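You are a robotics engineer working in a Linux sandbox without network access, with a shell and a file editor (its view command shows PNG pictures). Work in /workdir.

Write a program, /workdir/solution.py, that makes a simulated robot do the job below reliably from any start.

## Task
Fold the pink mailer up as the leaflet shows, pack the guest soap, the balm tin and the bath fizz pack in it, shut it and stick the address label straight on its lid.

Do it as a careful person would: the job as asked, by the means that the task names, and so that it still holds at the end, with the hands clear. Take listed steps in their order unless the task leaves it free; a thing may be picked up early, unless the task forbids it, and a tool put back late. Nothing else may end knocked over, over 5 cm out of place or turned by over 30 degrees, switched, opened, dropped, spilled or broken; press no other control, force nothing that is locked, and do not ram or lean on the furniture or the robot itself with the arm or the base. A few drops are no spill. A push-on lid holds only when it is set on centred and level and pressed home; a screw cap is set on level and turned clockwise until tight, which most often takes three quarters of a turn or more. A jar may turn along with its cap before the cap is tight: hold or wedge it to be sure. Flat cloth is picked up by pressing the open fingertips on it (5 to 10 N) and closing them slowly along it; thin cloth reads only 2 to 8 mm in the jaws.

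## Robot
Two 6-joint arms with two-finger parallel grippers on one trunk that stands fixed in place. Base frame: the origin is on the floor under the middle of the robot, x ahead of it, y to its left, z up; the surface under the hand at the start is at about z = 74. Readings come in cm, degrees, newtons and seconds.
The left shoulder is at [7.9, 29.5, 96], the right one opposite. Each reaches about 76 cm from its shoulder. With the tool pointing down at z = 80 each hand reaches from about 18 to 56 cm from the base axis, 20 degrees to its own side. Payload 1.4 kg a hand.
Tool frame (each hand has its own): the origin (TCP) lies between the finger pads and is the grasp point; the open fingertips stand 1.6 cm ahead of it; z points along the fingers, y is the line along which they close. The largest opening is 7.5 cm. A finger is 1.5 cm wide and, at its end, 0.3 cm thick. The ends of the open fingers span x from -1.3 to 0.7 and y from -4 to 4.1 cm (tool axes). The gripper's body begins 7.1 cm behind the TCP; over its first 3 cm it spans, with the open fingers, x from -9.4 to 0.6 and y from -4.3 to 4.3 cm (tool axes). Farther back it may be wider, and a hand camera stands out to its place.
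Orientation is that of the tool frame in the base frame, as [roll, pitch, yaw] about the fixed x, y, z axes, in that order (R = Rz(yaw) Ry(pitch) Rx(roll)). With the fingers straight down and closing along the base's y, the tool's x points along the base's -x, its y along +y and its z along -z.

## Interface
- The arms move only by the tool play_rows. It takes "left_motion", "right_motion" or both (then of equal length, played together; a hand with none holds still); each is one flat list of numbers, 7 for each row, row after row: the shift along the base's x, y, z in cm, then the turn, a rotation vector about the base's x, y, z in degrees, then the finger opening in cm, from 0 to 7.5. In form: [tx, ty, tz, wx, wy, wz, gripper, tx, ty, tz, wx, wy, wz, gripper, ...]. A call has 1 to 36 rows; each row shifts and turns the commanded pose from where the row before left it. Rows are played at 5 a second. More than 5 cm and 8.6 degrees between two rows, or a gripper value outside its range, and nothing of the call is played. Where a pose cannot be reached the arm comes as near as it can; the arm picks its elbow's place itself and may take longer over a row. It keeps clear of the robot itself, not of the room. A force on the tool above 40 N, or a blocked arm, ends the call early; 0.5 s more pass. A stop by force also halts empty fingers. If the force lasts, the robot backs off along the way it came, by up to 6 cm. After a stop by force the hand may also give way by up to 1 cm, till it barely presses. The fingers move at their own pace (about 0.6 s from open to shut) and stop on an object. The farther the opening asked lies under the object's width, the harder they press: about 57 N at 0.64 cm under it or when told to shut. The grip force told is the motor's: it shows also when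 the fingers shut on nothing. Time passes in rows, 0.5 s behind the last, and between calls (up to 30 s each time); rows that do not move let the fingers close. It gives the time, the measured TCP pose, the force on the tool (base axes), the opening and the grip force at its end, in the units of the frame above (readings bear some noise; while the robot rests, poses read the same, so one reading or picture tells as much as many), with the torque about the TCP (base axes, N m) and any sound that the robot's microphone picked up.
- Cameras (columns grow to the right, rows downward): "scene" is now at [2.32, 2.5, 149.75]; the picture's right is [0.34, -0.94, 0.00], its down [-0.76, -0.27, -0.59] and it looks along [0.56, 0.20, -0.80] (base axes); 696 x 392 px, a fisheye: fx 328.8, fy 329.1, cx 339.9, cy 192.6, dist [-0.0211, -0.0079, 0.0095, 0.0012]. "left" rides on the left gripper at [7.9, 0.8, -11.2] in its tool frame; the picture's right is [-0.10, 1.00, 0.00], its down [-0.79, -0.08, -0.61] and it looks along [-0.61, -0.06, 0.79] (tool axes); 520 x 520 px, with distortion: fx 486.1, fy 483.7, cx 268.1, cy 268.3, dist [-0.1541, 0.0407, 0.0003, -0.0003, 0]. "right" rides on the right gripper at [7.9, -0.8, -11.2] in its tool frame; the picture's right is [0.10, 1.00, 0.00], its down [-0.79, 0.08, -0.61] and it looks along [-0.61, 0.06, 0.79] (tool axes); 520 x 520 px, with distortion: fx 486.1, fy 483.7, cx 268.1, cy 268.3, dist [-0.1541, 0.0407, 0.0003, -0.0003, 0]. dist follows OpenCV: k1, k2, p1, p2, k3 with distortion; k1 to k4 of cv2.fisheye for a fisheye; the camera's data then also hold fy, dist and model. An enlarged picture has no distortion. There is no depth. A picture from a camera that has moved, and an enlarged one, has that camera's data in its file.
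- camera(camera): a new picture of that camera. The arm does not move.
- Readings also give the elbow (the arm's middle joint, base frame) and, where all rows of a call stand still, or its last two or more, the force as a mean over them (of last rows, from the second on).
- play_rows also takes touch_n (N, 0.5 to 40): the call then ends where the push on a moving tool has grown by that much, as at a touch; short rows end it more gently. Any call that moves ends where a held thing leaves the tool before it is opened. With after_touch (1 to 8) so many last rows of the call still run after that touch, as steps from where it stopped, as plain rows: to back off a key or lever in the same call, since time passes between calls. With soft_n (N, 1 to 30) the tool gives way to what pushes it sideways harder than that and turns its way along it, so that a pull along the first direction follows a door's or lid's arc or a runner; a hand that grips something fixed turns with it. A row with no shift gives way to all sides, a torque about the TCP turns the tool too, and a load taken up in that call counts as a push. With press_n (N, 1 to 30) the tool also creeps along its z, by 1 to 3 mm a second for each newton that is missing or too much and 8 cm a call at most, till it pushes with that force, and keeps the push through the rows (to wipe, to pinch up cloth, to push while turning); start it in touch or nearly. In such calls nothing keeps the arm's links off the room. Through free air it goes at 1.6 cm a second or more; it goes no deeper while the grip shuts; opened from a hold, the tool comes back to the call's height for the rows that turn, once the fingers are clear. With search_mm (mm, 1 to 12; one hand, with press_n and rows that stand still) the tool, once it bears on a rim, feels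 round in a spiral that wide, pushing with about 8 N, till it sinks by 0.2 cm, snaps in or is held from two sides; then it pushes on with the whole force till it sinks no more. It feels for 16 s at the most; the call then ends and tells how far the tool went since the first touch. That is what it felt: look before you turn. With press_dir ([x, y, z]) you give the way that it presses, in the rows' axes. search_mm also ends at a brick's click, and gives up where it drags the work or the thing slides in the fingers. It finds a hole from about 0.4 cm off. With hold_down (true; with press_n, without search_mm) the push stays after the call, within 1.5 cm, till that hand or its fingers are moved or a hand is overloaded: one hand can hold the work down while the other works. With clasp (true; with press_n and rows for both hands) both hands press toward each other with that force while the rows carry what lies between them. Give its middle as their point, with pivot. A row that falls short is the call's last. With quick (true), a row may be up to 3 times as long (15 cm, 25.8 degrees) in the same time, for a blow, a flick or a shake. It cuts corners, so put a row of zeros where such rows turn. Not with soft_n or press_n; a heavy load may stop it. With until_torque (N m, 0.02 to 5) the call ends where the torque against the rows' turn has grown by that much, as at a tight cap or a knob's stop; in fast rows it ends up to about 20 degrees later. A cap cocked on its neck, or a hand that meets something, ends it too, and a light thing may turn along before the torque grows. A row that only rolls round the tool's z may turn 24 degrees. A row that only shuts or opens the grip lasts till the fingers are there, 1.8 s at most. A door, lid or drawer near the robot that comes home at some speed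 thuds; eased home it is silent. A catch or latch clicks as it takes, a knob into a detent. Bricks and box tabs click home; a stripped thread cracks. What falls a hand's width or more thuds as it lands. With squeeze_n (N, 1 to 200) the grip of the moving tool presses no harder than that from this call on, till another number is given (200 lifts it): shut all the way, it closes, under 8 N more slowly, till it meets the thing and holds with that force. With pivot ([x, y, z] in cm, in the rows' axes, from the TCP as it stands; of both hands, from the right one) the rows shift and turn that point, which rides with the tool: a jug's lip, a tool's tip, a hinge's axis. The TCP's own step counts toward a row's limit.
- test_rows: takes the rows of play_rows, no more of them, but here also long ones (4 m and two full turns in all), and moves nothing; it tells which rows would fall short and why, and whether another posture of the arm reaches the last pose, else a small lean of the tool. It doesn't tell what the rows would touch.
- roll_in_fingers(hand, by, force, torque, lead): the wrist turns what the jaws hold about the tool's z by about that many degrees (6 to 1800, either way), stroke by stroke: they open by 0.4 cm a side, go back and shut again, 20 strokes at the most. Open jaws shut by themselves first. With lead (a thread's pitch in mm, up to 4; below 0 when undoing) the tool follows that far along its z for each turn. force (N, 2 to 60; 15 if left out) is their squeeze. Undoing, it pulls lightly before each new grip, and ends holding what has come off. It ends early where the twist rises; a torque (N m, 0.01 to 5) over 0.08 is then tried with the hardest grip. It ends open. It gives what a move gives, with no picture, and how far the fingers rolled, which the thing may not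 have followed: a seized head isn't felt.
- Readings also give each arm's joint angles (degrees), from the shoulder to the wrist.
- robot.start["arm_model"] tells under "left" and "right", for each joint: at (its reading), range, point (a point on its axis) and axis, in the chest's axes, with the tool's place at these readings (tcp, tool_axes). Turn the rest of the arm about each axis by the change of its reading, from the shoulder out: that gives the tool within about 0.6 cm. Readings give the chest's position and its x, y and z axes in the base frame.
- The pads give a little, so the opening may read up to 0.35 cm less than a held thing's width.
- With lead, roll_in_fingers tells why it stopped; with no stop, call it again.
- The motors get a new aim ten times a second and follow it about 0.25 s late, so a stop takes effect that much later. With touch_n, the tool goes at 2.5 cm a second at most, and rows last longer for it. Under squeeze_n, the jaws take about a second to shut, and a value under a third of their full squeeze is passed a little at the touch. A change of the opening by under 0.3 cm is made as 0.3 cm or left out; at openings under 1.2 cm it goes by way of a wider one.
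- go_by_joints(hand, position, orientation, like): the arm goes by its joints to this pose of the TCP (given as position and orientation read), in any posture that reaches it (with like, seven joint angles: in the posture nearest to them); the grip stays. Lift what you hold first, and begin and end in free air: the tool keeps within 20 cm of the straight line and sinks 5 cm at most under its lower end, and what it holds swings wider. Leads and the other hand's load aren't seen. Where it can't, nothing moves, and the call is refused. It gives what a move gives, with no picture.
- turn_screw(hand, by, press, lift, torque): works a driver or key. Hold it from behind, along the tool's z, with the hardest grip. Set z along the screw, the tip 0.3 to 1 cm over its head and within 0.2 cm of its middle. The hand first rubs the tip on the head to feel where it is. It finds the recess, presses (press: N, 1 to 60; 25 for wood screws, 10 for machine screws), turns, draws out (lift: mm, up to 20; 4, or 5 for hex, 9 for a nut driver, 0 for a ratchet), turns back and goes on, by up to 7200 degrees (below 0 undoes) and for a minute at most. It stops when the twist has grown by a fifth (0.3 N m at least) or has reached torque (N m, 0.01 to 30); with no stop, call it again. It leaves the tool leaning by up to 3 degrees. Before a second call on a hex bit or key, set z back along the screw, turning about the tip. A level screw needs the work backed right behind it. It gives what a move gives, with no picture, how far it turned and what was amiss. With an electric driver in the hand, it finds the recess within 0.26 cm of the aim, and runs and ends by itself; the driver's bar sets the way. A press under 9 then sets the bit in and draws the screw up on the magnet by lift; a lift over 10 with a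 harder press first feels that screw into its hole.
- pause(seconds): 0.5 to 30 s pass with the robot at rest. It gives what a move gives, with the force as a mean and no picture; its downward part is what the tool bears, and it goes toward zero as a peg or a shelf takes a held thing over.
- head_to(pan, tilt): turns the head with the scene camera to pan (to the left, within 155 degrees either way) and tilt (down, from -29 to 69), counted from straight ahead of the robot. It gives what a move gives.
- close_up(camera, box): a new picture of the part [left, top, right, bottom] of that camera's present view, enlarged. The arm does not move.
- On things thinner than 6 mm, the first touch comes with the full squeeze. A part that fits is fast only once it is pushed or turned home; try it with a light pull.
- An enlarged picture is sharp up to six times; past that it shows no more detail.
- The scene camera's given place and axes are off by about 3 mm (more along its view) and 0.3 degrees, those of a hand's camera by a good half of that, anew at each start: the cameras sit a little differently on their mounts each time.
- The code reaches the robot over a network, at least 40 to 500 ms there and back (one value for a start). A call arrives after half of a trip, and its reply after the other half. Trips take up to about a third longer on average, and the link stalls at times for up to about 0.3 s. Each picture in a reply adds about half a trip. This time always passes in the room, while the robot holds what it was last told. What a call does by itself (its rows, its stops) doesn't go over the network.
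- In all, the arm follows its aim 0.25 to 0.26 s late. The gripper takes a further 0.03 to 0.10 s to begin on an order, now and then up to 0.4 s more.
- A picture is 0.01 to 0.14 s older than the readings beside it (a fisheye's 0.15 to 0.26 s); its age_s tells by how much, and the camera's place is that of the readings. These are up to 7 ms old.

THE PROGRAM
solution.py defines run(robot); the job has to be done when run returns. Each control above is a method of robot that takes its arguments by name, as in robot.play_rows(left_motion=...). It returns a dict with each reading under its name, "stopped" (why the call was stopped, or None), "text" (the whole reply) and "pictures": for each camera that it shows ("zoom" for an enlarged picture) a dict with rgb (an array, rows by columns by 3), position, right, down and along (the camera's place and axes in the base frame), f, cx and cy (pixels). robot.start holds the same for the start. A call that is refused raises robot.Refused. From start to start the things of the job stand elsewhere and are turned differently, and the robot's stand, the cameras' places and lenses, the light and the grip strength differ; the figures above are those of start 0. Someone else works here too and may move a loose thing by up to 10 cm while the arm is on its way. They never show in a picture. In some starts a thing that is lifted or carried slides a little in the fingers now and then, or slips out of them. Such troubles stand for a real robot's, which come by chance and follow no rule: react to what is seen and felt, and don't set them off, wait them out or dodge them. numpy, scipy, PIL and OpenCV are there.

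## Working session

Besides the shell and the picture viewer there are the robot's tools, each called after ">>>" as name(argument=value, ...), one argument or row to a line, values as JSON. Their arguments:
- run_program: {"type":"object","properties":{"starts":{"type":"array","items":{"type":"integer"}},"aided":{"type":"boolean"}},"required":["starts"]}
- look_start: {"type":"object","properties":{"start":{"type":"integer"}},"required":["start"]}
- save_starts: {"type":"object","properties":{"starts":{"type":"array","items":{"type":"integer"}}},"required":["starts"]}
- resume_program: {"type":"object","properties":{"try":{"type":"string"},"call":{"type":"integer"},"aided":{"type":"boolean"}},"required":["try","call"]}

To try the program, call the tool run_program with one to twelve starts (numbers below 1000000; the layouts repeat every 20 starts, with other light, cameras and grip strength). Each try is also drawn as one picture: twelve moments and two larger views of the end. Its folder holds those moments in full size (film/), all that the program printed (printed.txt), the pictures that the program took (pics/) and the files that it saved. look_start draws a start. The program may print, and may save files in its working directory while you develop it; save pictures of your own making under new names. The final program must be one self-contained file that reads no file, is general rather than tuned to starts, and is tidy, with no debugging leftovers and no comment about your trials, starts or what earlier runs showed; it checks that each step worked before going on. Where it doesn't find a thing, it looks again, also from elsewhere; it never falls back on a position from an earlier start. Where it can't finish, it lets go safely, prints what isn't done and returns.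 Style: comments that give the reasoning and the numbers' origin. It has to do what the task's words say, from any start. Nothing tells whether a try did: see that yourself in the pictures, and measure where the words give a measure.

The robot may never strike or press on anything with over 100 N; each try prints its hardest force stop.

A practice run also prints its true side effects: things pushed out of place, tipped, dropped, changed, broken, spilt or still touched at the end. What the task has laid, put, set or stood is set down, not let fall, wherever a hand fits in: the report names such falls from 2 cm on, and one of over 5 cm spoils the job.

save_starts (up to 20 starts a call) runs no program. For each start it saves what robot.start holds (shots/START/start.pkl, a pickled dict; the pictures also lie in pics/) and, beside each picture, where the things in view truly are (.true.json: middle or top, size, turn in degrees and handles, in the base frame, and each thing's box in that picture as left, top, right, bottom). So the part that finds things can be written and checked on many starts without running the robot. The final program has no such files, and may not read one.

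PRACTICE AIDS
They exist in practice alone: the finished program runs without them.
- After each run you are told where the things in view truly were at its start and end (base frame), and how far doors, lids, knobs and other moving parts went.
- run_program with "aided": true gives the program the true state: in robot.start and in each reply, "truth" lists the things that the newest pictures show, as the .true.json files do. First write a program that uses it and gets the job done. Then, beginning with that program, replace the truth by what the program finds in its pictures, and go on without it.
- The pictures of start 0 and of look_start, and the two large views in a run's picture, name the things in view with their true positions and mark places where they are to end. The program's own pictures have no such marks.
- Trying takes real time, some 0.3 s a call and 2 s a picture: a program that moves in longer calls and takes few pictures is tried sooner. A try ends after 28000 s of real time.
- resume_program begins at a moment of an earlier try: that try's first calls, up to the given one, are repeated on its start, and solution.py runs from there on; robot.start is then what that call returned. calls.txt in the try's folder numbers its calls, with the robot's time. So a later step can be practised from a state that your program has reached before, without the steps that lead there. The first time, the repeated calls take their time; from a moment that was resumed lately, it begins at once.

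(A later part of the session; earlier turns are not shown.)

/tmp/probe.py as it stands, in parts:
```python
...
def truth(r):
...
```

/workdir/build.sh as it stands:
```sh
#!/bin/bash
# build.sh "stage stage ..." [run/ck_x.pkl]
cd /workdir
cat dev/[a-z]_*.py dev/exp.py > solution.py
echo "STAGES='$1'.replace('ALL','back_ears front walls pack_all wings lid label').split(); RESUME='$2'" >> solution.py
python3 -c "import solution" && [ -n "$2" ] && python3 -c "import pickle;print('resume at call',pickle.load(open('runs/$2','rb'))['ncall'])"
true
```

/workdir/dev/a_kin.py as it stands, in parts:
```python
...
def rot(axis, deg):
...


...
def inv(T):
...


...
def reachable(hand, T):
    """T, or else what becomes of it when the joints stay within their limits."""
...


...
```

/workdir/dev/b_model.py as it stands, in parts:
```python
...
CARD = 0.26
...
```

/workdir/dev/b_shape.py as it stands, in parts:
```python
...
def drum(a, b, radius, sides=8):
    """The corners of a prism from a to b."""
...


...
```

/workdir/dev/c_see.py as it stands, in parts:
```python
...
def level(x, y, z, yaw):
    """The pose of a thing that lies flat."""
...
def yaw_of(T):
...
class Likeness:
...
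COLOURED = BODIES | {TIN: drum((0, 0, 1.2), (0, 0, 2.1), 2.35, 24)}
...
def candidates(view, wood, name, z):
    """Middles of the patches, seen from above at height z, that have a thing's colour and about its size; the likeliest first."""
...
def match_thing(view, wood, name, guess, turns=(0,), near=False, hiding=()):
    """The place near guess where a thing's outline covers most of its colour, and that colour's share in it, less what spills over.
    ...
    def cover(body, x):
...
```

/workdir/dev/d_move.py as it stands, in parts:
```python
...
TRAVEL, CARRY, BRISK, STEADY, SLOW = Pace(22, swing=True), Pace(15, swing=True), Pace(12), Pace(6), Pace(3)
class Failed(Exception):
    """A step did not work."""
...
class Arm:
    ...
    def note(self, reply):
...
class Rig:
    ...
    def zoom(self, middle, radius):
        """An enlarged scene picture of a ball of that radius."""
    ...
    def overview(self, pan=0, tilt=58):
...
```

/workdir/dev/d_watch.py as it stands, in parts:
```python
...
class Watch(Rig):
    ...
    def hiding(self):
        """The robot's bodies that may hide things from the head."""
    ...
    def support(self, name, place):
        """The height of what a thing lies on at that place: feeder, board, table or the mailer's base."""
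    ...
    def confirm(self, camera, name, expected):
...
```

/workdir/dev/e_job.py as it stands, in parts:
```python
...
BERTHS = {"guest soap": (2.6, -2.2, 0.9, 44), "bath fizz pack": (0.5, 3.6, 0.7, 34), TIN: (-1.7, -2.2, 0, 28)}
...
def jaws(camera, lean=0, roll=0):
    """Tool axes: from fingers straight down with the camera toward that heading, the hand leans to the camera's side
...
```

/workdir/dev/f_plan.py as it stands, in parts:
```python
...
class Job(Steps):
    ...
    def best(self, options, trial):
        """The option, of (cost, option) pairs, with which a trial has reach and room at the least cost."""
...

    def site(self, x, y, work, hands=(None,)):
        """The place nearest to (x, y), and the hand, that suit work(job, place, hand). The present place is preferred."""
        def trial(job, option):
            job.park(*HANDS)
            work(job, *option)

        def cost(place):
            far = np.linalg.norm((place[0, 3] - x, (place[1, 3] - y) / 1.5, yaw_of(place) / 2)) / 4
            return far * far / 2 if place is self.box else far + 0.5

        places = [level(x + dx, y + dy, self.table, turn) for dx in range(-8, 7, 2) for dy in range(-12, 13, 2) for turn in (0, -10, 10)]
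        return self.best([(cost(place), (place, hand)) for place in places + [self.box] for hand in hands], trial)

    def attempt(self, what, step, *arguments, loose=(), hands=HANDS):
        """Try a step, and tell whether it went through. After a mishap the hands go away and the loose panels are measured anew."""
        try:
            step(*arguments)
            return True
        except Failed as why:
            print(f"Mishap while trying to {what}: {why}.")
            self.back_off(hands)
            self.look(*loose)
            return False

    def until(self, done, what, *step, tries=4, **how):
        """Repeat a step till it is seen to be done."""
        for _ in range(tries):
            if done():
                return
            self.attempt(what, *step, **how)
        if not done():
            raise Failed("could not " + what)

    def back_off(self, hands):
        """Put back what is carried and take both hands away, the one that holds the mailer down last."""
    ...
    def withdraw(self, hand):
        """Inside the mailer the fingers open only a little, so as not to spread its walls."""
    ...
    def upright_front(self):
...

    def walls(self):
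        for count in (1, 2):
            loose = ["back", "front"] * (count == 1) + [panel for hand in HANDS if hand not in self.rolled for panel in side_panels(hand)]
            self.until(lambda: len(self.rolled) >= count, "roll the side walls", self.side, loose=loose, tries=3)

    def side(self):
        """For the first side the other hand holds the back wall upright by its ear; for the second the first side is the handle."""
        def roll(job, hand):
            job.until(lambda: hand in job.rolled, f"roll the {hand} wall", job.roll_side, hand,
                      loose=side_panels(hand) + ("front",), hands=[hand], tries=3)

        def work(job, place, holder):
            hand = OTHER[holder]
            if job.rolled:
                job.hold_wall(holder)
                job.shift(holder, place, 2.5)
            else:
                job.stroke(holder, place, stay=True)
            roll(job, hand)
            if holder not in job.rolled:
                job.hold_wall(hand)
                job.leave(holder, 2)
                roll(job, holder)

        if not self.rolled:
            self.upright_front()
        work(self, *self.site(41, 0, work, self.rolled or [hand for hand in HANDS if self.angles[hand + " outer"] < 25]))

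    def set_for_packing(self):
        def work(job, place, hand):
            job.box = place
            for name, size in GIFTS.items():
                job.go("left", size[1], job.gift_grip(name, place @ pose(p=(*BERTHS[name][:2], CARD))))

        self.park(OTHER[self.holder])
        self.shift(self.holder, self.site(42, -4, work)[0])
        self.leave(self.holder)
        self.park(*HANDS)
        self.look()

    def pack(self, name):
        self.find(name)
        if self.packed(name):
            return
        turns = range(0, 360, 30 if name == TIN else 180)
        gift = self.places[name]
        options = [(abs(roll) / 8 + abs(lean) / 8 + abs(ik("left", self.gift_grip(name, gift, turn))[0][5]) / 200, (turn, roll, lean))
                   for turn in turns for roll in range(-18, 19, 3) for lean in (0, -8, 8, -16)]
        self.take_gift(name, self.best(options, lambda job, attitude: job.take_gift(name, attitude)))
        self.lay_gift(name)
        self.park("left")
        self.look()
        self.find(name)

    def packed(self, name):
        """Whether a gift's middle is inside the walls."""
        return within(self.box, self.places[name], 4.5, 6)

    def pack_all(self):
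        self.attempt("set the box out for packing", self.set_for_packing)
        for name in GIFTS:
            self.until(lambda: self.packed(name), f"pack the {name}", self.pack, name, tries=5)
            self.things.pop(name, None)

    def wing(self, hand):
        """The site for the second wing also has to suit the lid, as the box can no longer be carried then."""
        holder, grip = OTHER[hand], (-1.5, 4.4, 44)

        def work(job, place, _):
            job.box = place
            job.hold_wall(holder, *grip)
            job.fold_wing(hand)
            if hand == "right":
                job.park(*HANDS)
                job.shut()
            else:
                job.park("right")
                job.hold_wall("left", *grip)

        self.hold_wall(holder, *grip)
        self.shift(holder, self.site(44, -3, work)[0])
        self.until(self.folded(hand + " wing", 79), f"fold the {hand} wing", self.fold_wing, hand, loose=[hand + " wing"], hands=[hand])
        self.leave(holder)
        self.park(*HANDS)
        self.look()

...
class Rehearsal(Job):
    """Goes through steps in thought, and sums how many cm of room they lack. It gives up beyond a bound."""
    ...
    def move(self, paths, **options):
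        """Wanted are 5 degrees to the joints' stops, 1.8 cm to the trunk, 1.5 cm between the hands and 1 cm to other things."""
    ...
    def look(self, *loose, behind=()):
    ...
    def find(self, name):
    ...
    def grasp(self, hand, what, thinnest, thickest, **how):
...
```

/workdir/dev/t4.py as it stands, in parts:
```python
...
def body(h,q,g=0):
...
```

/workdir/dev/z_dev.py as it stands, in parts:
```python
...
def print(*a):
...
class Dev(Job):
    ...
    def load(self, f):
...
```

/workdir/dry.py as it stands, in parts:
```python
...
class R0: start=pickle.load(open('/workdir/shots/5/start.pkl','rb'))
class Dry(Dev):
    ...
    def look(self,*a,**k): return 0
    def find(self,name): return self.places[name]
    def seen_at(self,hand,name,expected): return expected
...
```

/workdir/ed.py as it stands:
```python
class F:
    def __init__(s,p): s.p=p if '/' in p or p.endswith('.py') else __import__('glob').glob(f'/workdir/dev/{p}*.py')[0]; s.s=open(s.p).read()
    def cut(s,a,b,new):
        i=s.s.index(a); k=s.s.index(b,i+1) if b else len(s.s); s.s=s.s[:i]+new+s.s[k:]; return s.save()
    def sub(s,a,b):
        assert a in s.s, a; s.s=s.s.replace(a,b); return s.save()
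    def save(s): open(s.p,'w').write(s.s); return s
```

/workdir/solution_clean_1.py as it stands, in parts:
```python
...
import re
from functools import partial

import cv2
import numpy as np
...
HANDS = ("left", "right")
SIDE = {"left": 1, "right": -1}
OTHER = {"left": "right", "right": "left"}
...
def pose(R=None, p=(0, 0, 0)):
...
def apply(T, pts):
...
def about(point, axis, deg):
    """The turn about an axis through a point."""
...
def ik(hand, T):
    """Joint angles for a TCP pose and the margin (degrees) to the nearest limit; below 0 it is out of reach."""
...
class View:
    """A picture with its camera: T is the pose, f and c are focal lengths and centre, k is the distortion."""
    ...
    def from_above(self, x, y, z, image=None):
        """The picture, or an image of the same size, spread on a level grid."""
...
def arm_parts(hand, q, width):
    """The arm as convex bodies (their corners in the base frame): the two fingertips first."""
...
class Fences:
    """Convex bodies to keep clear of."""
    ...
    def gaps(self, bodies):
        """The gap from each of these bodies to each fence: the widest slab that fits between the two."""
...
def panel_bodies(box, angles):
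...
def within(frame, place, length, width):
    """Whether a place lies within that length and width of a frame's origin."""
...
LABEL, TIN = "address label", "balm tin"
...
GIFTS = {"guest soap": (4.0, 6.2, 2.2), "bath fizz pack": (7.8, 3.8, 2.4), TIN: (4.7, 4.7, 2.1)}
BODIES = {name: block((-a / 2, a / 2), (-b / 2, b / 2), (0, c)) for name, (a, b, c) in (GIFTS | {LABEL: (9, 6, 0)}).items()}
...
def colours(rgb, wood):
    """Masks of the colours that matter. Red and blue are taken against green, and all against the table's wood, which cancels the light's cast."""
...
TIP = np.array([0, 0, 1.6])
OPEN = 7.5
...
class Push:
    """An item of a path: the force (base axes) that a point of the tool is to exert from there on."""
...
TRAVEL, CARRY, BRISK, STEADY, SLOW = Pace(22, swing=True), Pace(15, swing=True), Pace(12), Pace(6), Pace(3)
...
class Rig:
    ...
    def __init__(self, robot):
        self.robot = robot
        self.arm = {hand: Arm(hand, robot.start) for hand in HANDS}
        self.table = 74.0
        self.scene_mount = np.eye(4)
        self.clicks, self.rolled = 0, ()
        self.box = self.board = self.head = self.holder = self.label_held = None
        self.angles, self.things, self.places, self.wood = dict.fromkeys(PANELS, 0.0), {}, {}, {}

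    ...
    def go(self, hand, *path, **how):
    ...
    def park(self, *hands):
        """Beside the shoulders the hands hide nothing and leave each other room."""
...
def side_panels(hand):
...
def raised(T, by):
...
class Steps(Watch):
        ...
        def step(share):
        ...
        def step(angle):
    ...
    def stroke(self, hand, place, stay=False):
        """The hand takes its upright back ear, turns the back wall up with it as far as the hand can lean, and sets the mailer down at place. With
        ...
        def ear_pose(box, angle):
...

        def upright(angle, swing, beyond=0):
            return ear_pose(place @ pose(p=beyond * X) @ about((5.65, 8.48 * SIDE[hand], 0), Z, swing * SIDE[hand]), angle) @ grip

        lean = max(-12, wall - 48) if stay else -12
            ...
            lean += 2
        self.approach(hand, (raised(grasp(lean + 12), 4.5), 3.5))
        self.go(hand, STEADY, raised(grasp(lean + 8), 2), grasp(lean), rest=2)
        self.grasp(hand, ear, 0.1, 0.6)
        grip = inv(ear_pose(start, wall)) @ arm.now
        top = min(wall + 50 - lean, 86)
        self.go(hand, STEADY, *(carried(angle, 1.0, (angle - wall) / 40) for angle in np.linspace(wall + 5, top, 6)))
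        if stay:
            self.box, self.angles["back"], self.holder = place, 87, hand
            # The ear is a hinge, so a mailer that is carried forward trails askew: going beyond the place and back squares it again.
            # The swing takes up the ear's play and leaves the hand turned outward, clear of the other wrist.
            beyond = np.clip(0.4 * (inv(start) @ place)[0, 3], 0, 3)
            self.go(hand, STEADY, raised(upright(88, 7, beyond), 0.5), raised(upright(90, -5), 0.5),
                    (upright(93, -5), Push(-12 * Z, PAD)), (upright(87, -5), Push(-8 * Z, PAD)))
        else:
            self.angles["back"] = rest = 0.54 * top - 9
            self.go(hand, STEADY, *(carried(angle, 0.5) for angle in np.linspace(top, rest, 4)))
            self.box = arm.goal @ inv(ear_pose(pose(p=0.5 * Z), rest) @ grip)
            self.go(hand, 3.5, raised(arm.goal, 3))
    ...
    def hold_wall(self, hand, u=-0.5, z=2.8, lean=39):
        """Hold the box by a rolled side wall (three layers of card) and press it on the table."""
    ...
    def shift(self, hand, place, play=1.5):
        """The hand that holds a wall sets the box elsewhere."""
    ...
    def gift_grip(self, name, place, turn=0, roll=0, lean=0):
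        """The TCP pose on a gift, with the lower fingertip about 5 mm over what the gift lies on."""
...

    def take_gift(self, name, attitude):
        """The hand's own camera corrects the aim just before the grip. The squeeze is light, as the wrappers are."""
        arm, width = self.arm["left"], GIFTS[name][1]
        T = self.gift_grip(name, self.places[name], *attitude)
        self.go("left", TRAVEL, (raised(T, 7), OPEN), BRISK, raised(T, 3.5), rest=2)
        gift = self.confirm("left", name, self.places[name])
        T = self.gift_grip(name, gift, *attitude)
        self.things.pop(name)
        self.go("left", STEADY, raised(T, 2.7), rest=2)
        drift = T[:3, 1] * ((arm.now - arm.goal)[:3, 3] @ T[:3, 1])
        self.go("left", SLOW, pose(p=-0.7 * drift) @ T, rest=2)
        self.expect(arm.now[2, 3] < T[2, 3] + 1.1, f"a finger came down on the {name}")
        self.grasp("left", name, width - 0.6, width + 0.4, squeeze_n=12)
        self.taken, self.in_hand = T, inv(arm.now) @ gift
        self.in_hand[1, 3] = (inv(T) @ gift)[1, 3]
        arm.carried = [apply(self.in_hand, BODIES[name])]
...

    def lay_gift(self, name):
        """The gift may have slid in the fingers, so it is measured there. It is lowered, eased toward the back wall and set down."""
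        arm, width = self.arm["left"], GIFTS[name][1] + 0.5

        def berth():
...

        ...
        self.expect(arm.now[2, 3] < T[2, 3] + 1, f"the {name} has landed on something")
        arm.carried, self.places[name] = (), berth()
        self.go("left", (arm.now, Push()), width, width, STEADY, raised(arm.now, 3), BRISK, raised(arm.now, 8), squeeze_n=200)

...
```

```bash
cd /workdir && cat > /tmp/e2.py <<'EOF'
from ed import F
f=F('f_')
f.sub('def site(self, x, y, work, hands=(None,)):','def site(self, x, y, work, hands=(None,), turns=(0, -10, 10)):').sub('for turn in (0, -10, 10)]','for turn in turns]')
f.cut('''        """Try a step, and tell''','''    def until(''','''        """Try a step, and tell whether it went through. After a mishap the hands go away, one that stays to hold the mailer returns to its place
        and push, and the loose panels are measured anew."""
        holding = {hand: [(arm.goal, Push(arm.push[:3], TIP + arm.push[3:]))] for hand, arm in self.arm.items() if hand not in hands}
        try:
            step(*arguments)
            return True
        except Failed as why:
            print(f"Mishap while trying to {what}: {why}.")
            self.back_off(hands)
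            if holding:
                self.move(holding)
            self.look(*loose)
            return False

''')
f.cut('    def walls(self):','    def set_for_packing','''    def walls(self):
        sides = {hand: side_panels(hand) for hand in HANDS}
        self.until(lambda: self.rolled, "roll the first side", self.first_side, loose=("back", "front", *sides["left"], *sides["right"]), tries=3)
        self.until(lambda: len(self.rolled) == 2, "roll the second side", self.second_side, loose=sides[OTHER[self.rolled[0]]], tries=3)

    def roll(self, hand):
        self.until(lambda: hand in self.rolled, f"roll the {hand} wall", self.roll_side, hand, loose=(*side_panels(hand), "front"), hands=[hand], tries=3)

    def first_side(self):
        """The other hand holds the back wall upright by its ear. That is a hinge, so the mailer cannot be turned by it."""
        def work(job, place, holder):
            job.stroke(holder, place, stay=True)
            job.roll(OTHER[holder])

        self.upright_front()
        work(self, *self.site(41, 0, work, [hand for hand in HANDS if self.angles[hand + " outer"] < 25], turns=(0,)))

    def second_side(self):
        """The first side becomes the handle before the ear is let go."""
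        holder, hand = self.rolled[0], OTHER[self.rolled[0]]

        def work(job, place, _):
            job.box = place
            job.hold_wall(holder)
            job.roll(hand)

        self.hold_wall(holder)
        self.withdraw(hand)
        self.shift(holder, self.site(41, 0, work)[0], 1)
        self.roll(hand)

''')
f.cut('    def pack(self, name):','    def wing(self, hand)','''    def pack(self, name):
        """A gift that has slipped may lie anywhere, also in the box. It is taken again where the fingers have room, and set down properly."""
        def cost(opening, turn, roll, lean):
            q = ik("left", self.gift_grip(name, gift, turn, roll, lean))[0]
            cramped = max(0, 0.4 - around.gaps(arm_parts("left", q, opening)[:4]).min())
            return (abs(roll) + abs(lean)) / 8 + abs(q[5]) / 200 + (OPEN - opening) / 2 + 5 * cramped

        gift = self.find(name)
        if self.packed(name):
            return
        walls = [body for panel, body in panel_bodies(self.box, self.angles).items() if panel != "base"]
        around = Fences(walls + [apply(self.places[other], BODIES[other]) for other in GIFTS if other != name])
        grips = product({OPEN, min(OPEN, GIFTS[name][1] + 1.4)}, range(0, 360, 30 if name == TIN else 180), range(-18, 19, 3), (0, -8, 8, -16))
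        self.take_gift(name, *self.best([(cost(*grip), grip) for grip in grips], lambda job, grip: job.take_gift(name, *grip)))
        self.lay_gift(name)
        self.park("left")
        self.look()
        self.find(name)

    def packed(self, name):
        """Whether a gift has been set down, and its middle is inside the walls."""
        return name in self.laid and within(self.box, self.places[name], 4.5, 6)

    def pack_all(self):
        self.attempt("set the box out for packing", self.set_for_packing)
        for name in GIFTS:
            self.until(lambda: self.packed(name), f"pack the {name}", self.pack, name, tries=7)
            self.things.pop(name, None)

''')
F('a_kin').sub('from functools import partial\n','from functools import partial\nfrom itertools import product\n')
F('d_move').sub('self.clicks, self.rolled = 0, ()','self.clicks, self.rolled, self.laid, self.upturned = 0, (), set(), False')
e=F('e_')
e.sub('''            self.box, self.angles["back"], self.holder = place, 87, hand
            # The ear is a hinge, so a mailer that is carried forward trails askew: going beyond the place and back squares it again.
''','''            self.box, self.angles["back"], self.holder = swung(-4), 87, hand
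            # The ear is a hinge, so a mailer that is carried forward trails askew: going beyond the place and back leaves about 4 degrees.
''').sub('''        def upright(angle, swing, beyond=0):
            return ear_pose(place @ pose(p=beyond * X) @ about((5.65, 8.48 * SIDE[hand], 0), Z, swing * SIDE[hand]), angle) @ grip
''','''        def swung(swing, beyond=0):
            return place @ pose(p=beyond * X) @ about((5.65, 8.48 * SIDE[hand], 0), Z, swing * SIDE[hand])

        def upright(angle, *swing):
            return ear_pose(swung(*swing), angle) @ grip
''')
e.sub('def take_gift(self, name, attitude):','def take_gift(self, name, opening, *attitude):').sub('(raised(T, 7), OPEN), BRISK, raised(T, 3.5)','(raised(T, 7), opening), BRISK, raised(T, 3.5)')
e.sub('''        arm, width = self.arm["left"], GIFTS[name][1]
''','''        arm, (_, width, height) = self.arm["left"], GIFTS[name]
''').sub('''        self.grasp("left", name, width - 0.6, width + 0.4, squeeze_n=12)
''','''        # After a fall the gift may lie on its side.
        self.grasp("left", name, height - 0.4, width + 0.4, squeeze_n=12)
        self.laid.discard(name)
''').sub('''        arm, width = self.arm["left"], GIFTS[name][1] + 0.5
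''','''        arm = self.arm["left"]
''').sub('''        arm.carried, self.places[name] = (), berth()
''','''        arm.carried, self.places[name], width = (), berth(), arm.width + 0.6
        self.laid.add(name)
''')
EOF
PYTHONPATH=. python3 /tmp/e2.py; grep -n "stay=True" dev/f_plan.py; cat > /tmp/tin.py <<'EOF'
import sys; sys.path.insert(0,'/workdir')
import json,numpy as np,cv2
from PIL import Image
exec(open('/workdir/solution_clean_1.py').read())
def lv(f):
    d=json.load(open(f+'.json')); d['rgb']=np.array(Image.open(f+'.png').convert('RGB')); return View(d)
P='/workdir/runs/124_start49/pics/'
v=lv(P+'351_zoom'); print(v.rgb.shape); h=v.rgb.shape[0]
wood=np.median(lv(P+'006_zoom').rgb[300:,:60].reshape(-1,3),0); print(wood)
m=colours(v.rgb,wood)
s=lv(P+'352_scene'); x, y = np.meshgrid(np.arange(15, 75, 0.25), np.arange(-65, 65, 0.25), indexing="ij"); top=s.from_above(x,y,76.3); m2=colours(top,wood)
f=lambda m:np.dstack([m[TIN],m[LABEL],m['dark']])*255
a=np.hstack([v.rgb,f(m)]); b=np.hstack([top,f(m2)])[::-1,::-1]
a=cv2.resize(a.astype(np.uint8),(1040,520)); Image.fromarray(np.vstack([a,b.astype(np.uint8)])).save('/tmp/m.png')
for n,p in (('top',(.45,.57)),('cream',(.535,.62)),('board',(.7,.4))):
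    c=v.rgb[int(p[0]*h),int(p[1]*v.rgb.shape[1])]; r=np.log((c+8)/(wood+8)); print(n,c,r[0]-r[1],r[2]-r[1],r.mean())
EOF
python3 /tmp/tin.py
```

```text
171:            job.stroke(near_hand(place), pose(p=4 * X) @ place, stay=True)
217:            job.stroke(holder, place, stay=True)
(696, 696, 3)
[176. 157. 131.]
top [143. 140. 134.] -0.08892269 0.13008635 -0.09501201
cream [187. 172. 144.] -0.0289476 0.002395168 0.07816061
board [212. 200. 173.] -0.05290085 0.032430455 0.22476916
```

View /tmp/m.png

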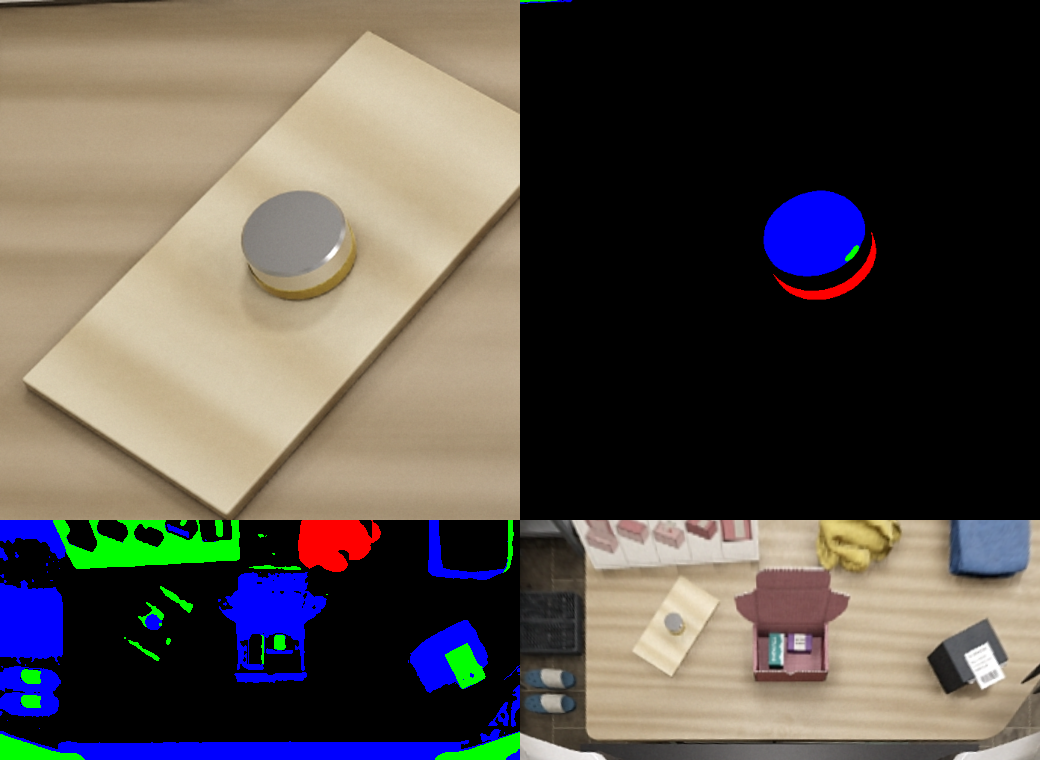

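```bash
cd /workdir && cat > /tmp/e3.py <<'EOF'
from ed import F
c=F('c_see')
c.sub('LABEL, TIN = "address label", "balm tin"','LABEL, TIN, UPTURNED = "address label", "balm tin", "upturned tin"')
c.sub('''COLOURED = BODIES | {TIN: drum((0, 0, 1.2), (0, 0, 2.1), 2.35, 24)}
''','''COLOURED = BODIES | {TIN: drum((0, 0, 1.2), (0, 0, 2.1), 2.35, 24), UPTURNED: BODIES[TIN]}
GLOSSY = {TIN: COLOURED[TIN][24:], UPTURNED: drum((0, 0, 0.9), (0, 0, 2.1), 2.35, 24)}
''')
c.sub('''    return {"guest soap": (blue''','''    yellow = (blue < -0.27) & (red < 0.2)
    return {"guest soap": (blue''').sub('''            TIN: (blue < -0.27) & (red < 0.2),
''','''            TIN: yellow,
            UPTURNED: yellow | grey & (blue - red > 0.15),
''').sub('np.ptp(BODIES[name][:, :2], axis=0)','np.ptp(COLOURED[name][:, :2], axis=0)')
c.sub('''(cover(body[24:], x) & ~masks[name] if name == TIN and near else False)''','''(cover(GLOSSY[name], x) & ~masks[name] if name in GLOSSY and near else False)''')
F('d_move').sub('self.clicks, self.rolled, self.laid, self.upturned = 0, (), set(), False','self.clicks, self.rolled, self.laid, self.guise = 0, (), set(), {name: name for name in BODIES}')
w=F('d_watch')
w.cut('    def find(self, name):','    def seen_at','''    def find(self, name):
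        """Look for a thing where it was last, then all over the table, then with the head turned. After a fall the tin may show its bare bottom."""
        def guesses():
            if name in self.places:
                yield from product([self.places[name]], guises)
            height = self.table + (7.5 if name == LABEL else 0.8) + 0.7 * BODIES[name][:, 2].max()
            for head, guise in product(((0, 58), (25, 52), (-25, 52), (0, 67), (0, 58)), guises):
                yield from product(candidates(self.overview(*head), self.wood["scene"], guise, height), [guise])

        guises = (TIN, UPTURNED) if name == TIN and name in self.places else (name,)
        for guess, guise in guesses():
            view = self.zoom(guess[:3, 3], 9)
            guess = level(*guess[:2, 3], self.support(name, guess), yaw_of(guess))
            place, share = match_thing(view, self.wood["scene"], guise, guess, (0, 60, 120), hiding=self.hiding())
            if share > (0.35 if guise in GIFTS else 0.65):
                self.guise[name] = guise
                return self.note(name, place)
        raise Failed(f"the {name} is not to be seen")

''')
w.sub('''        if camera == "scene":
            place, share = match_thing(self.zoom(expected[:3, 3], 9), self.wood[camera], name,''','''        wood, guise = self.wood[camera], self.guise[name]
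        if camera == "scene":
            place, share = match_thing(self.zoom(expected[:3, 3], 9), wood, guise,''').sub('match_thing(view, self.wood[camera], name, expected, near=True','match_thing(view, wood, guise, expected, near=True')
EOF
PYTHONPATH=. python3 /tmp/e3.py; cat dev/exp.py | cut -c1-200; for s in $(seq 0 19); do echo -n "$s "; done | xargs ./D ALL > /tmp/after.txt; sort -n /tmp/after.txt | grep -o "^[0-9]*:\|best walls[^}]*}\|FAILED.*\|Error.*" | tr '\n' ' '; echo; for f in before after; do sort -n /tmp/$f.txt | grep -o "^[0-9]*:\|best pack_all[^}]*}" | tr '\n' ' ' | sed 's/best pack_all//g'; echo; done
```

```text
def x_v(j,how=True): j.verbose=how
def x_q(j): j.verbose=False
def x_peek(j,hand='right',u=3,v=8,z=3,head=80,tilt=30,dist=28):
    R=aim(float(head),float(tilt),0)
    j.go(hand,TRAVEL,tool(apply(j.box,(float(u),float(v),float(z))),R,np.array([7.9,0,-11.2])+float(dist)*np.array([-.61,0,.79])),rest=2)
    j.call('camera',camera=hand)
def x_cam(j,hand): j.call('camera',camera=hand)
def x_top(j,hand='right',v=8.3):
    R=jaws(180,35); s=SIDE[hand]; p=fingertip(R,X,0)
    T=j.at((0,s*float(v),5.55),R,p); c=j.clicks
    j.go(hand,BRISK,raised(T,1.5),0,0,SLOW,T)
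    for f in (5,12,18,23,28,33):
        j.go(hand,SLOW,(T,Push(-f*Z,p)),rest=2)
        if j.clicks>c+1: break
    j.call('camera',camera=hand); j.call('camera',camera=OTHER[hand])
    j.let_go(hand)
def x_park(j): j.park(*HANDS); j.look()
def x_set(j,x,y,yaw=0): j.box=level(float(x),float(y),74,float(yaw))
def x_g(j,k,v): globals()[k]=float(v)
def x_label(j):
    j.park(*HANDS); j.overview(-40,50); j.zoom((50.7,-42.9,81),9); t=j.truth['address label']; print(t); print([(n,t) for n,t in j.truth.items() if 'pink' not in n and n not in GIFTS and n!='address l
    c=np.array(t['centre'])
    for p,R in (((43,-36,86),jaws(90,50)),((44,-44,86),jaws(190,55))):
        j.go('right',TRAVEL,tool(p,R),rest=2); j.call('camera',camera='right')
def x_wait(j,n=5,dt=2):
    for _ in range(int(n)): j.call('pause',seconds=float(dt)); j.snap('wait',14)
def x_take(j):
    j.box=level(44,0,j.table,28); j.angles.update({k:90 for k in PANELS})
    g=label_grip(-1, -45)
    j.verbose='own'; j.take_label(g,72); j.verbose='zoom'
    j.go('right', CARRY, raised(j.box@LABEL_SPOT,12)@pitched(g,14), rest=3)
    j.seen_at('scene',LABEL,j.arm['right'].now @ inv(g)@about((-1.5, 0, 0), Y, 7))
def x_shut(j,x=45,y=-3): j.box=level(float(x),float(y),j.table,0); j.angles.update({k:90 for k in PANELS}); [j.things.pop(g,0) for g in GIFTS]
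0: 1: 2: 3: 4: 5: 6: best walls 1.7 [(43.0, 6.0, 0), None] {feeder: 0.0} 7: best walls 1.3 [(40.0, -6.0, -10), right] {} 8: best walls 1.6 [(39.0, 6.0, 0), None] {} 9: 10: best walls 1.2 [(41.0, 4.0, 0), None] {} 11: 12: best walls 2.2 [(41.0, 10.0, 0), None] {feeder: 0.0} 13: 14: best walls 2.2 [(41.0, -10.0, 0), right] {} 15: 16: 17: 18: best walls 1.8 [(41.0, -8.0, 0), right] {} 19: 
0:  1.2 [0, 0, 0] {bath: 0.7} 1:  2.1 [0, 0, 0] {mailer: 1.8} 2:  1.2 [180, -6, 0] {} 3: 4: 5:  1.1 [0, 6, 0] {} 6:  1.3 [180, 0, 0] {bath: 0.7}  2.1 [0, 0, -16] {} 7:  1.0 [0, 0, 0] {bath: 0.7} 8: 9: 10: 11: 12: 13: 14:  0.9 [0, 0, 0] {bath: 0.7} 15: 16: 17: 18: 19: 
0:  1.2 [7.5, 0, 0, 0] {bath: 0.7} 1:  2.2 [7.5, 0, 0, 0] {mailer: 1.8} 2:  1.2 [7.5, 180, -6, 0] {} 3: 4: 5:  1.1 [7.5, 0, 6, 0] {} 6:  1.3 [7.5, 180, 0, 0] {bath: 0.7}  2.1 [7.5, 0, 0, -16] {} 7:  1.0 [7.5, 0, 0, 0] {bath: 0.7} 8: 9: 10: 11: 12: 13: 14:  0.9 [7.5, 0, 0, 0] {bath: 0.7} 15: 16: 17: 18: 19: 
```

```bash
cd /workdir && cat > /tmp/e4.py <<'EOF'
from ed import F
F('d_move').sub('0, (), set(), {name','0, (), frozenset(), {name')
F('e_').sub('self.laid.discard(name)','self.laid -= {name}').sub('self.laid.add(name)','self.laid |= {name}')
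EOF
PYTHONPATH=. python3 /tmp/e4.py; cat >> dev/exp.py <<'EOF'
G={'soap':'guest soap','fizz':'bath fizz pack','tin':TIN}
def x_grab(j,name):
    j.find(name)
    j.take_gift(name,*j.best([(abs(r)/8+abs(ik('left',j.gift_grip(name,j.places[name],t))[0][5])/200,(OPEN,t,r,0)) for t in range(0,360,30 if name==TIN else 180) for r in (0,6,-6)],lambda job,g:job.take_gift(name,*g)))
def x_drop(j,g,du=0,dv=0,turn=0):
    name=G[g]; x_grab(j,name)
    j.go('left',CARRY,raised(j.gift_grip(name,j.box@level(BERTHS[name][0]+float(du),BERTHS[name][1]+float(dv),CARD,float(turn))),7))
    j.arm['left'].carried=(); j.go('left',OPEN,OPEN,squeeze_n=200); j.park('left'); j.look()
def x_tip(j,g,deg):
    name=G[g]; x_grab(j,name); deg=float(deg); arm=j.arm['left']
    def T(x,y,yaw,s): return level(x,y,j.table+3.2,yaw)@pose(rot(X,s*deg))@pose(p=-1.1*Z)@inv(j.in_hand)
    o=j.best([(abs(y-18)/10+abs(x-36)/10,(x,y,yaw,s)) for x in range(30,50,4) for y in (14,18,22) for yaw in range(-60,61,15) for s in (1,-1)],lambda job,o:job.go('left',T(*o)))
    j.go('left',CARRY,raised(T(*o),5),STEADY,T(*o)); arm.carried=()
    j.go('left',OPEN,OPEN,OPEN,reachable('left',T(*o)@pose(p=-5*Z)),squeeze_n=200); j.park('left'); j.zoom((o[0],o[1],75),12); print(j.truth.get(name))
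def x_pack(j,g):
    name=G[g]; j.until(lambda: j.packed(name), f"pack the {name}", j.pack, name, tries=3); j.things.pop(name,None); print(j.truth.get(name))
EOF
python3 dry.py "survey back_ears front walls set_for_packing x_drop:soap:0:0:15 x_pack:soap x_tip:fizz:75 x_pack:fizz x_tip:tin:105 x_pack:tin" 11 | tail -14 | cut -c1-200
```

```text
Traceback (most recent call last):
  File "/workdir/dry.py", line 54, in <module>
    for k in sys.argv[2:] or [11]: dry(sys.argv[1],int(k),len(sys.argv)>3)
                                   ~~~^^^^^^^^^^^^^^^^^^^^^^^^^^^^^^^^^^^^
  File "/workdir/dry.py", line 47, in dry
    try: globals()[name](j,*args) if name.startswith('x_') else getattr(j,name)(*args)
         ~~~~~~~~~~~~~~~^^^^^^^^^
  File "<string>", line 2331, in x_pack
  File "<string>", line 1797, in until
  File "<string>", line 1782, in attempt
  File "<string>", line 1993, in pack
  File "<string>", line 1753, in best
  File "<string>", line 1993, in <lambda>
  File "<string>", line 1507, in take_gift
KeyError: 'guest soap'
```

```bash
cd /workdir && sed -i 's/    def find(self,name): return self.places\[name\]/    def find(self,name): return self.note(name,self.places[name])/' dry.py; ST="set_for_packing x_drop:soap:0:0:15 x_pack:soap x_tip:fizz:75 x_pack:fizz x_tip:tin:105 x_pack:tin"; python3 dry.py "survey back_ears front walls $ST" 11 | tail -14 | cut -c1-200; ./build.sh "x_q $ST" 120_start31/ck_walls.pkl
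```

```text
{'name': 'guest soap', 'centre': [45.3, 34.4, 75.9], 'size': [6.2, 4.0, 2.2], 'yaw': -127.0, 'tilt': 0, 'foot_top_z': [74.8, 77.0], 'box': [-8, 247, 76, 316]}
{'name': 'bath fizz pack', 'centre': [57.8, 25.0, 76.0], 'size': [7.8, 3.8, 2.4], 'yaw': -127.0, 'tilt': 0, 'foot_top_z': [74.8, 77.2], 'box': [-14, 354, 0, 374]}
{'name': 'bath fizz pack', 'centre': [57.8, 25.0, 76.0], 'size': [7.8, 3.8, 2.4], 'yaw': -127.0, 'tilt': 0, 'foot_top_z': [74.8, 77.2], 'box': [-14, 354, 0, 374]}
11 survey t=3 
   back_ears t=82 
   front t=230 hands=2.0[5, 4]@98 cmd trunk=2.4[6]@56 trunk=2.8[4]@56 card=-1.8[2, 14]@86
   walls t=342 hands=0.4[4, 6]@104 cmd hands=1.7[11, 11]@126 cmd trunk=1.9[9]@127 card=-3.5[3, 13]@128
   set_for_packing t=348 card=-0.9[2, 13]@155
   x_drop:soap:0:0:15 t=369 cmd trunk=3.6[9]@164 trunk=3.4[9]@164 card=0.3[5, 4]@163 stuff=0.5[0, 3]@159 joint=6.5[3]@164
   x_pack:soap t=394 card=-0.2[4, 3]@171 stuff=0.5[0, 3]@167
   x_tip:fizz:75 t=417 cmd trunk=1.7[9]@180 trunk=1.7[9]@180 table=-1.5[4]@180 card=-0.6[9, 10]@174 stuff=-0.1[4, 2]@180 joint=8.9[3]@179
   x_pack:fizz t=443 card=-0.8[4, 3]@188 stuff=0.5[0, 2]@184
   x_tip:tin:105 FAILED there is no way to reach it
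resume at call 225
```

```bash
cd /workdir && sed -i 's/j.table+3.2,yaw)@pose(rot(X/j.table+4.2,yaw)@pose(rot(X/; s/j.go(.left.,OPEN,OPEN,OPEN,reachable/j.go("left",5.5,5.5,5.5,reachable/' dev/exp.py && cat >> dev/exp.py <<'EOF'
def x_flip(j):
    j.find(TIN); arm=j.arm['left']
    j.take_gift(TIN,*j.best([(0,(OPEN,t,0,32)) for t in range(0,360,15)],lambda job,g:job.take_gift(TIN,*g)))
    T=j.best([(abs(y-18)/10+abs(x-38)/10,pose(jaws(h,-58),(x,y,j.table+5.5))) for x in range(30,50,4) for y in (14,18,22) for h in range(-120,121,15)],lambda job,T:job.go('left',T))
    j.go('left',CARRY,raised(T,5),STEADY,T); arm.carried=()
    j.go('left',OPEN,OPEN,OPEN,raised(T,6),squeeze_n=200); j.park('left'); j.zoom(T[:3,3]-4*Z,14); print(j.truth.get(TIN))
EOF
ST="set_for_packing x_drop:soap:0:0:15 x_pack:soap x_tip:fizz:72 x_pack:fizz x_flip x_pack:tin"; python3 dry.py "survey back_ears front walls $ST" 11 | tail -4 | cut -c1-200; ./build.sh "x_q $ST" 120_start31/ck_walls.pkl
```

```text
   x_tip:fizz:72 t=416 table=0.8[4]@180 card=-0.6[9, 10]@179 stuff=0.5[0, 2]@176
   x_pack:fizz t=442 card=-0.8[4, 3]@188 stuff=0.5[0, 2]@184
   x_flip t=470 cmd trunk=4.1[8]@197 trunk=4.4[8]@196 table=-0.9[9]@193 card=-0.4[2, 5]@197 stuff=0.5[0, 1]@193 joint=4.9[5]@196
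   x_pack:tin t=493 card=-0.2[4, 3]@205 stuff=0.5[0, 1]@201
resume at call 225
```

```bash
cd /workdir && sed -i 's/(OPEN,t,0,32)/(OPEN,t,0,22)/; s/jaws(h,-58),(x,y,j.table+5.5)/jaws(h,-62),(x,y,j.table+6.5)/' dev/exp.py; ST="set_for_packing x_drop:soap:0:0:15 x_pack:soap x_tip:fizz:72 x_pack:fizz x_flip x_pack:tin"; python3 dry.py "survey back_ears front walls $ST" 11 | tail -2 | cut -c1-200; ./build.sh "x_q $ST" 120_start31/ck_walls.pkl
```

```text
   x_flip t=472 cmd trunk=3.8[8]@198 trunk=4.1[12]@196 table=0.1[4]@196 card=-0.4[4, 5]@198 stuff=0.5[0, 1]@193 joint=6.2[5]@198
   x_pack:tin t=496 card=-0.2[4, 3]@206 stuff=0.5[0, 1]@202
resume at call 225
```

>>> resume_program(
  try="120_start31",
  call=225,
  aided=true,
)

```text
start 31: the program ran to its end; ended at 607 s after 36 calls; force stops 0; side effects: gift soap was dropped, not set down; guest soap was let fall 7 cm into its place; picture: runs/129_start31/film.png
truly, at the start (base frame, cm): pink mailer middle [33.3, 1.5, 74.1], turned -95.0 degrees; guest soap middle [45.3, 34.4, 75.9], turned -127.0 degrees; pink mailer inside top [33.7, 1.5, 74.3], turned -95.0 degrees; balm tin middle [51.6, 29.7, 75.8], turned -127.0 degrees; bath fizz pack middle [57.8, 25.0, 76.0], turned -127.0 degrees; pink mailer right front ear middle [24.2, -8.7, 74.1], turned to -0.0 degrees (shut 90.0, open 0.0); pink mailer right outer wall middle [32.3, -9.9, 74.1], turned to -0.0 degrees (shut 90.0, open 0.0); pink mailer front wall middle [25.1, 2.3, 74.1], turned to -0.0 degrees (shut 90.0, open 0.0); pink mailer right wall top middle [32.1, -12.9, 74.1], turned to 0.0 degrees (shut 90.0, open 0.0); pink mailer right inner wall middle [31.8, -15.8, 74.1], turned to 0.0 degrees (shut 90.0, open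 0.0); pink mailer right back ear middle [40.5, -10.1, 74.1], turned to 0.0 degrees (shut 90.0, open 0.0); pink mailer back wall middle [41.6, 0.8, 74.1], turned to -0.0 degrees (shut 90.0, open 0.0); pink mailer left front ear middle [26.2, 13.2, 74.1], turned to -0.0 degrees (shut 90.0, open 0.0); pink mailer left outer wall middle [34.3, 13.0, 74.1], turned to -0.0 degrees (shut 90.0, open 0.0); pink mailer right lid wing middle [49.0, -9.5, 74.1], turned to 0.0 degrees (shut 90.0, open 0.0); pink mailer left wall top middle [34.6, 16.0, 74.1], turned to 0.0 degrees (shut 90.0, open 0.0)
truly, at the end (base frame, cm): pink mailer middle [42.0, -0.5, 74.1], turned -90.0 degrees; guest soap middle [43.7, -2.8, 75.4], turned -74.0 degrees; pink mailer inside top [42.4, -0.5, 74.3], turned -90.0 degrees; bath fizz pack middle [57.8, 25.0, 76.0], turned -127.0 degrees; address label middle [50.7, -42.9, 81.5], turned -78.0 degrees; label feeder middle [54.4, -42.2, 77.7], turned -78.0 degrees; gift board middle [51.6, 29.7, 74.4], turned -127.0 degrees; pink mailer right lid wing middle [47.9, -10.1, 85.1], turned to 0.0 degrees (shut 90.0, open 0.0); pink mailer right wall top middle [42.0, -9.1, 79.5], turned to 81.4 degrees (shut 90.0, open 0.0); pink mailer right front ear middle [38.8, -9.1, 76.7], turned to 89.5 degrees (shut 90.0, open 0.0); pink mailer left lid wing middle [47.8, 9.1, 85.1], turned to 0.0 degrees (shut 90.0, open 0.0); pink mailer left wall top middle [41.9, 8.0, 79.5], turned to 80.9 degrees (shut 90.0, open 0.0)
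truly, parts that move: pink mailer right front ear turns from 90 (shut) to 0 (open) degrees: -0 at the start, -22.3 to 166.2 on the way, 89.5 at the end; pink mailer right outer wall turns from 90 (shut) to 0 (open) degrees: -0 at the start, -1.2 to 90.4 on the way, 89.5 at the end; pink mailer front wall turns from 90 (shut) to 0 (open) degrees: -0 at the start, -0 to 144.3 on the way, 89 at the end; pink mailer right wall top turns from 90 (shut) to 0 (open) degrees: 0 at the start, -0.2 to 98.2 on the way, 81.4 at the end; pink mailer right inner wall turns from 90 (shut) to 0 (open) degrees: 0 at the start, -0.1 to 105.6 on the way, 97.8 at the end; pink mailer right back ear turns from 90 (shut) to 0 (open) degrees: 0 at the start, 0 to 171.6 on the way, 89.5 at the end; pink mailer back wall turns from 90 (shut) to 0 (open) degrees: -0 at the start, -0 to 88.9 on the way, 88.9 at the end; pink mailer left front ear turns from 90 (shut) to 0 (open) degrees: -0 at the start, -22.3 to 172 on the way, 89.5 at the end
```

```bash
cd /workdir && cut -c1-220 runs/129_start31/log.txt; cd runs/129_start31/pics; python3 /workdir/mont.py /tmp/m.png 3 400 $(ls *left.png | tail -2) $(ls *zoom.png | tail -1)
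```

```text
== x_q done: call 225 t 515.8
228 @ 269 box[0.2 0.1 0.1] -0/0 B~89 F~89 LBe~90 LFe~90 Li~98 Lo~90 Lt~81 RBe~90 RFe=90 Ri~98 Ro~90 Rt=81
== set_for_packing done: call 228 t 523.3
   confirm 231 soap [ 0.3 -0.4 -0.1  2. ]
239 @ 281 box[0.2 0.1 0.1] -1/0 B~89 F~89 LBe~90 LFe~90 Li~98 Lo~90 Lt~81 RBe~90 RFe=90 Ri~98 Ro~90 Rt=81 soap[ 1.7 -2.3 1.4]/0
== x_drop_soap_0_0_15 done: call 239 t 552.9
   best x_pack:soap 22.9 [7.5, 0, -15, 0] {'guest': 20.7}
   confirm 244 soap None
Mishap while trying to pack the guest soap: the guest soap is not where it should be.
247 @ 289 box[0.1 0.2 0.1] -1/0 B~89 F~89 LBe~90 LFe~90 Li~98 Lo~90 Lt~81 RBe~90 RFe=90 Ri~98 Ro~90 Rt=81 soap[ 1.7 -2.3 1.4]/0
   best x_pack:soap 22.9 [7.5, 0, -15, 0] {'guest': 20.7}
   confirm 250 soap None
Mishap while trying to pack the guest soap: the guest soap is not where it should be.
253 @ 296 box[0.1 0.2 0.1] -1/0 B~89 F~89 LBe~90 LFe~90 Li~98 Lo~90 Lt~81 RBe~90 RFe=90 Ri~98 Ro~90 Rt=81 soap[ 1.7 -2.3 1.4]/0
   best x_pack:soap 22.9 [7.5, 0, -15, 0] {'guest': 20.7}
   confirm 256 soap None
Mishap while trying to pack the guest soap: the guest soap is not where it should be.
259 @ 302 box[0.1 0.2 0.1] -1/0 B~89 F~89 LBe~90 LFe~90 Li~98 Lo~90 Lt=81 RBe~90 RFe=90 Ri~98 Ro~90 Rt=81 soap[ 1.7 -2.3 1.4]/0
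<run_path>.Failed: could not pack the guest soap x_pack until
260 @fail 303 box[0.1 0.2 0.1] -1/0 B~89 F~89 LBe~90 LFe~90 Li~98 Lo~90 Lt=81 RBe~90 RFe=90 Ri~98 Ro~90 Rt=81 soap[ 1.7 -2.3 1.4]/0
```

View /tmp/m.png

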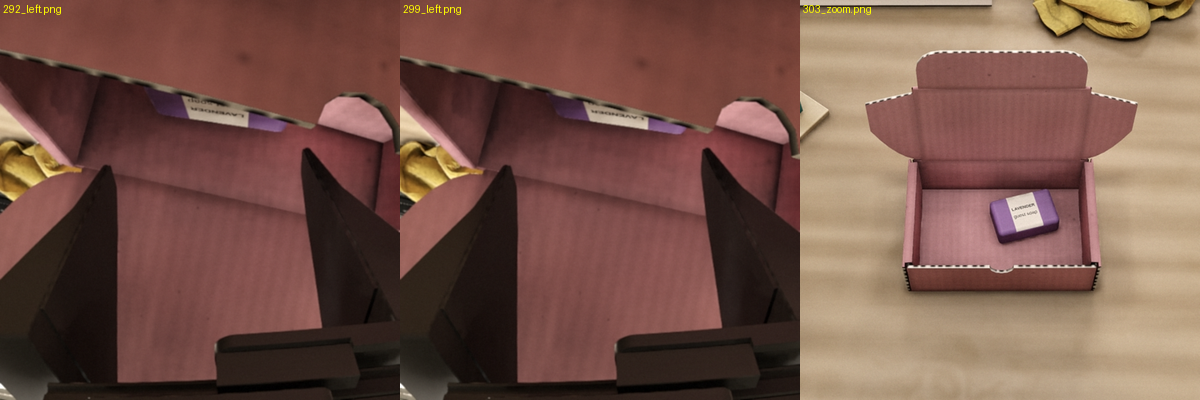

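```bash
cd /workdir && cat > /tmp/e5.py <<'EOF'
from ed import F
F('e_').sub('''        """The hand's own camera corrects the aim just before the grip. The squeeze is light, as the wrappers are."""''','''        """The hand's own camera corrects the aim just before the grip, unless the box hides the gift. The squeeze is light, as the wrappers are."""''').sub('''        T = self.gift_grip(name, self.places[name], *attitude)
''','''        T = self.gift_grip(name, gift, *attitude)
''').sub('''        arm, (_, width, height) = self.arm["left"], GIFTS[name]
''','''        arm, gift, (_, width, height) = self.arm["left"], self.places[name], GIFTS[name]
''').sub('''        gift = self.confirm("left", name, self.places[name])
        T = self.gift_grip(name, gift, *attitude)
''','''        if not within(self.box, gift, 5.6, 8.8):
            gift = self.confirm("left", name, gift)
            T = self.gift_grip(name, gift, *attitude)
''')
EOF
PYTHONPATH=. python3 /tmp/e5.py; cat > /tmp/g.py <<'EOF'
import sys; sys.argv=['x']; sys.path.insert(0,'/workdir')
from dry import *
j=Dry(R0); j.load('/workdir/runs/129_start31/ck_x_drop_soap_0_0_15.pkl'); print({k:round(v) for k,v in j.angles.items()})
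name='guest soap'; gift=j.box@level(1.7,-2.3,CARD,16); B=panel_bodies(j.box,j.angles); F=Fences(B.values())
for roll,lean in ((0,0),(0,-8),(0,8),(-15,0)):
    g=F.gaps(arm_parts('left',ik('left',j.gift_grip(name,gift,0,roll,lean))[0],7.5)[:4]).min(0); j.things[name]=BODIES[name]; j.places[name]=gift
    r=Rehearsal(j,99)
    try: r.take_gift(name,7.5,0,roll,lean)
    except NoRoom: pass
    print(roll,lean,{k:round(float(x),1) for k,x in zip(B,g) if x<1},{k:round(float(v),1) for k,v in r.lacks.items() if v>0})
EOF
python3 /tmp/g.py
```

```text
{'base': 0, 'front': 88, 'back': 88, 'lid': 0, 'tuck': 0, 'left outer': 90, 'left top': 80, 'left inner': 100, 'left front ear': 88, 'left back ear': 88, 'left wing': 0, 'right outer': 90, 'right top': 80, 'right inner': 100, 'right front ear': 88, 'right back ear': 88, 'right wing': 0}
0 0 {'base': 0.6, 'front': 0.6, 'right outer': -0.9, 'right top': -1.4, 'right inner': -1.5, 'right front ear': 0.0, 'right back ear': 0.5} {}
0 -8 {'base': 0.6, 'right outer': -0.5, 'right top': -1.1, 'right inner': -1.1, 'right front ear': 0.6, 'right back ear': 0.6} {}
0 8 {'base': 0.6, 'front': -0.0, 'right outer': -1.1, 'right top': -1.4, 'right inner': -1.7, 'right front ear': -0.6, 'right back ear': 0.5} {}
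-15 0 {'base': 0.3, 'front': 0.3, 'right top': 0.6, 'right inner': 0.5} {}
```

```bash
cd /workdir && ./build.sh "x_pack:soap x_tip:fizz:72 x_pack:fizz x_flip x_pack:tin" 129_start31/ck_x_drop_soap_0_0_15.pkl
```

```text
resume at call 239
```

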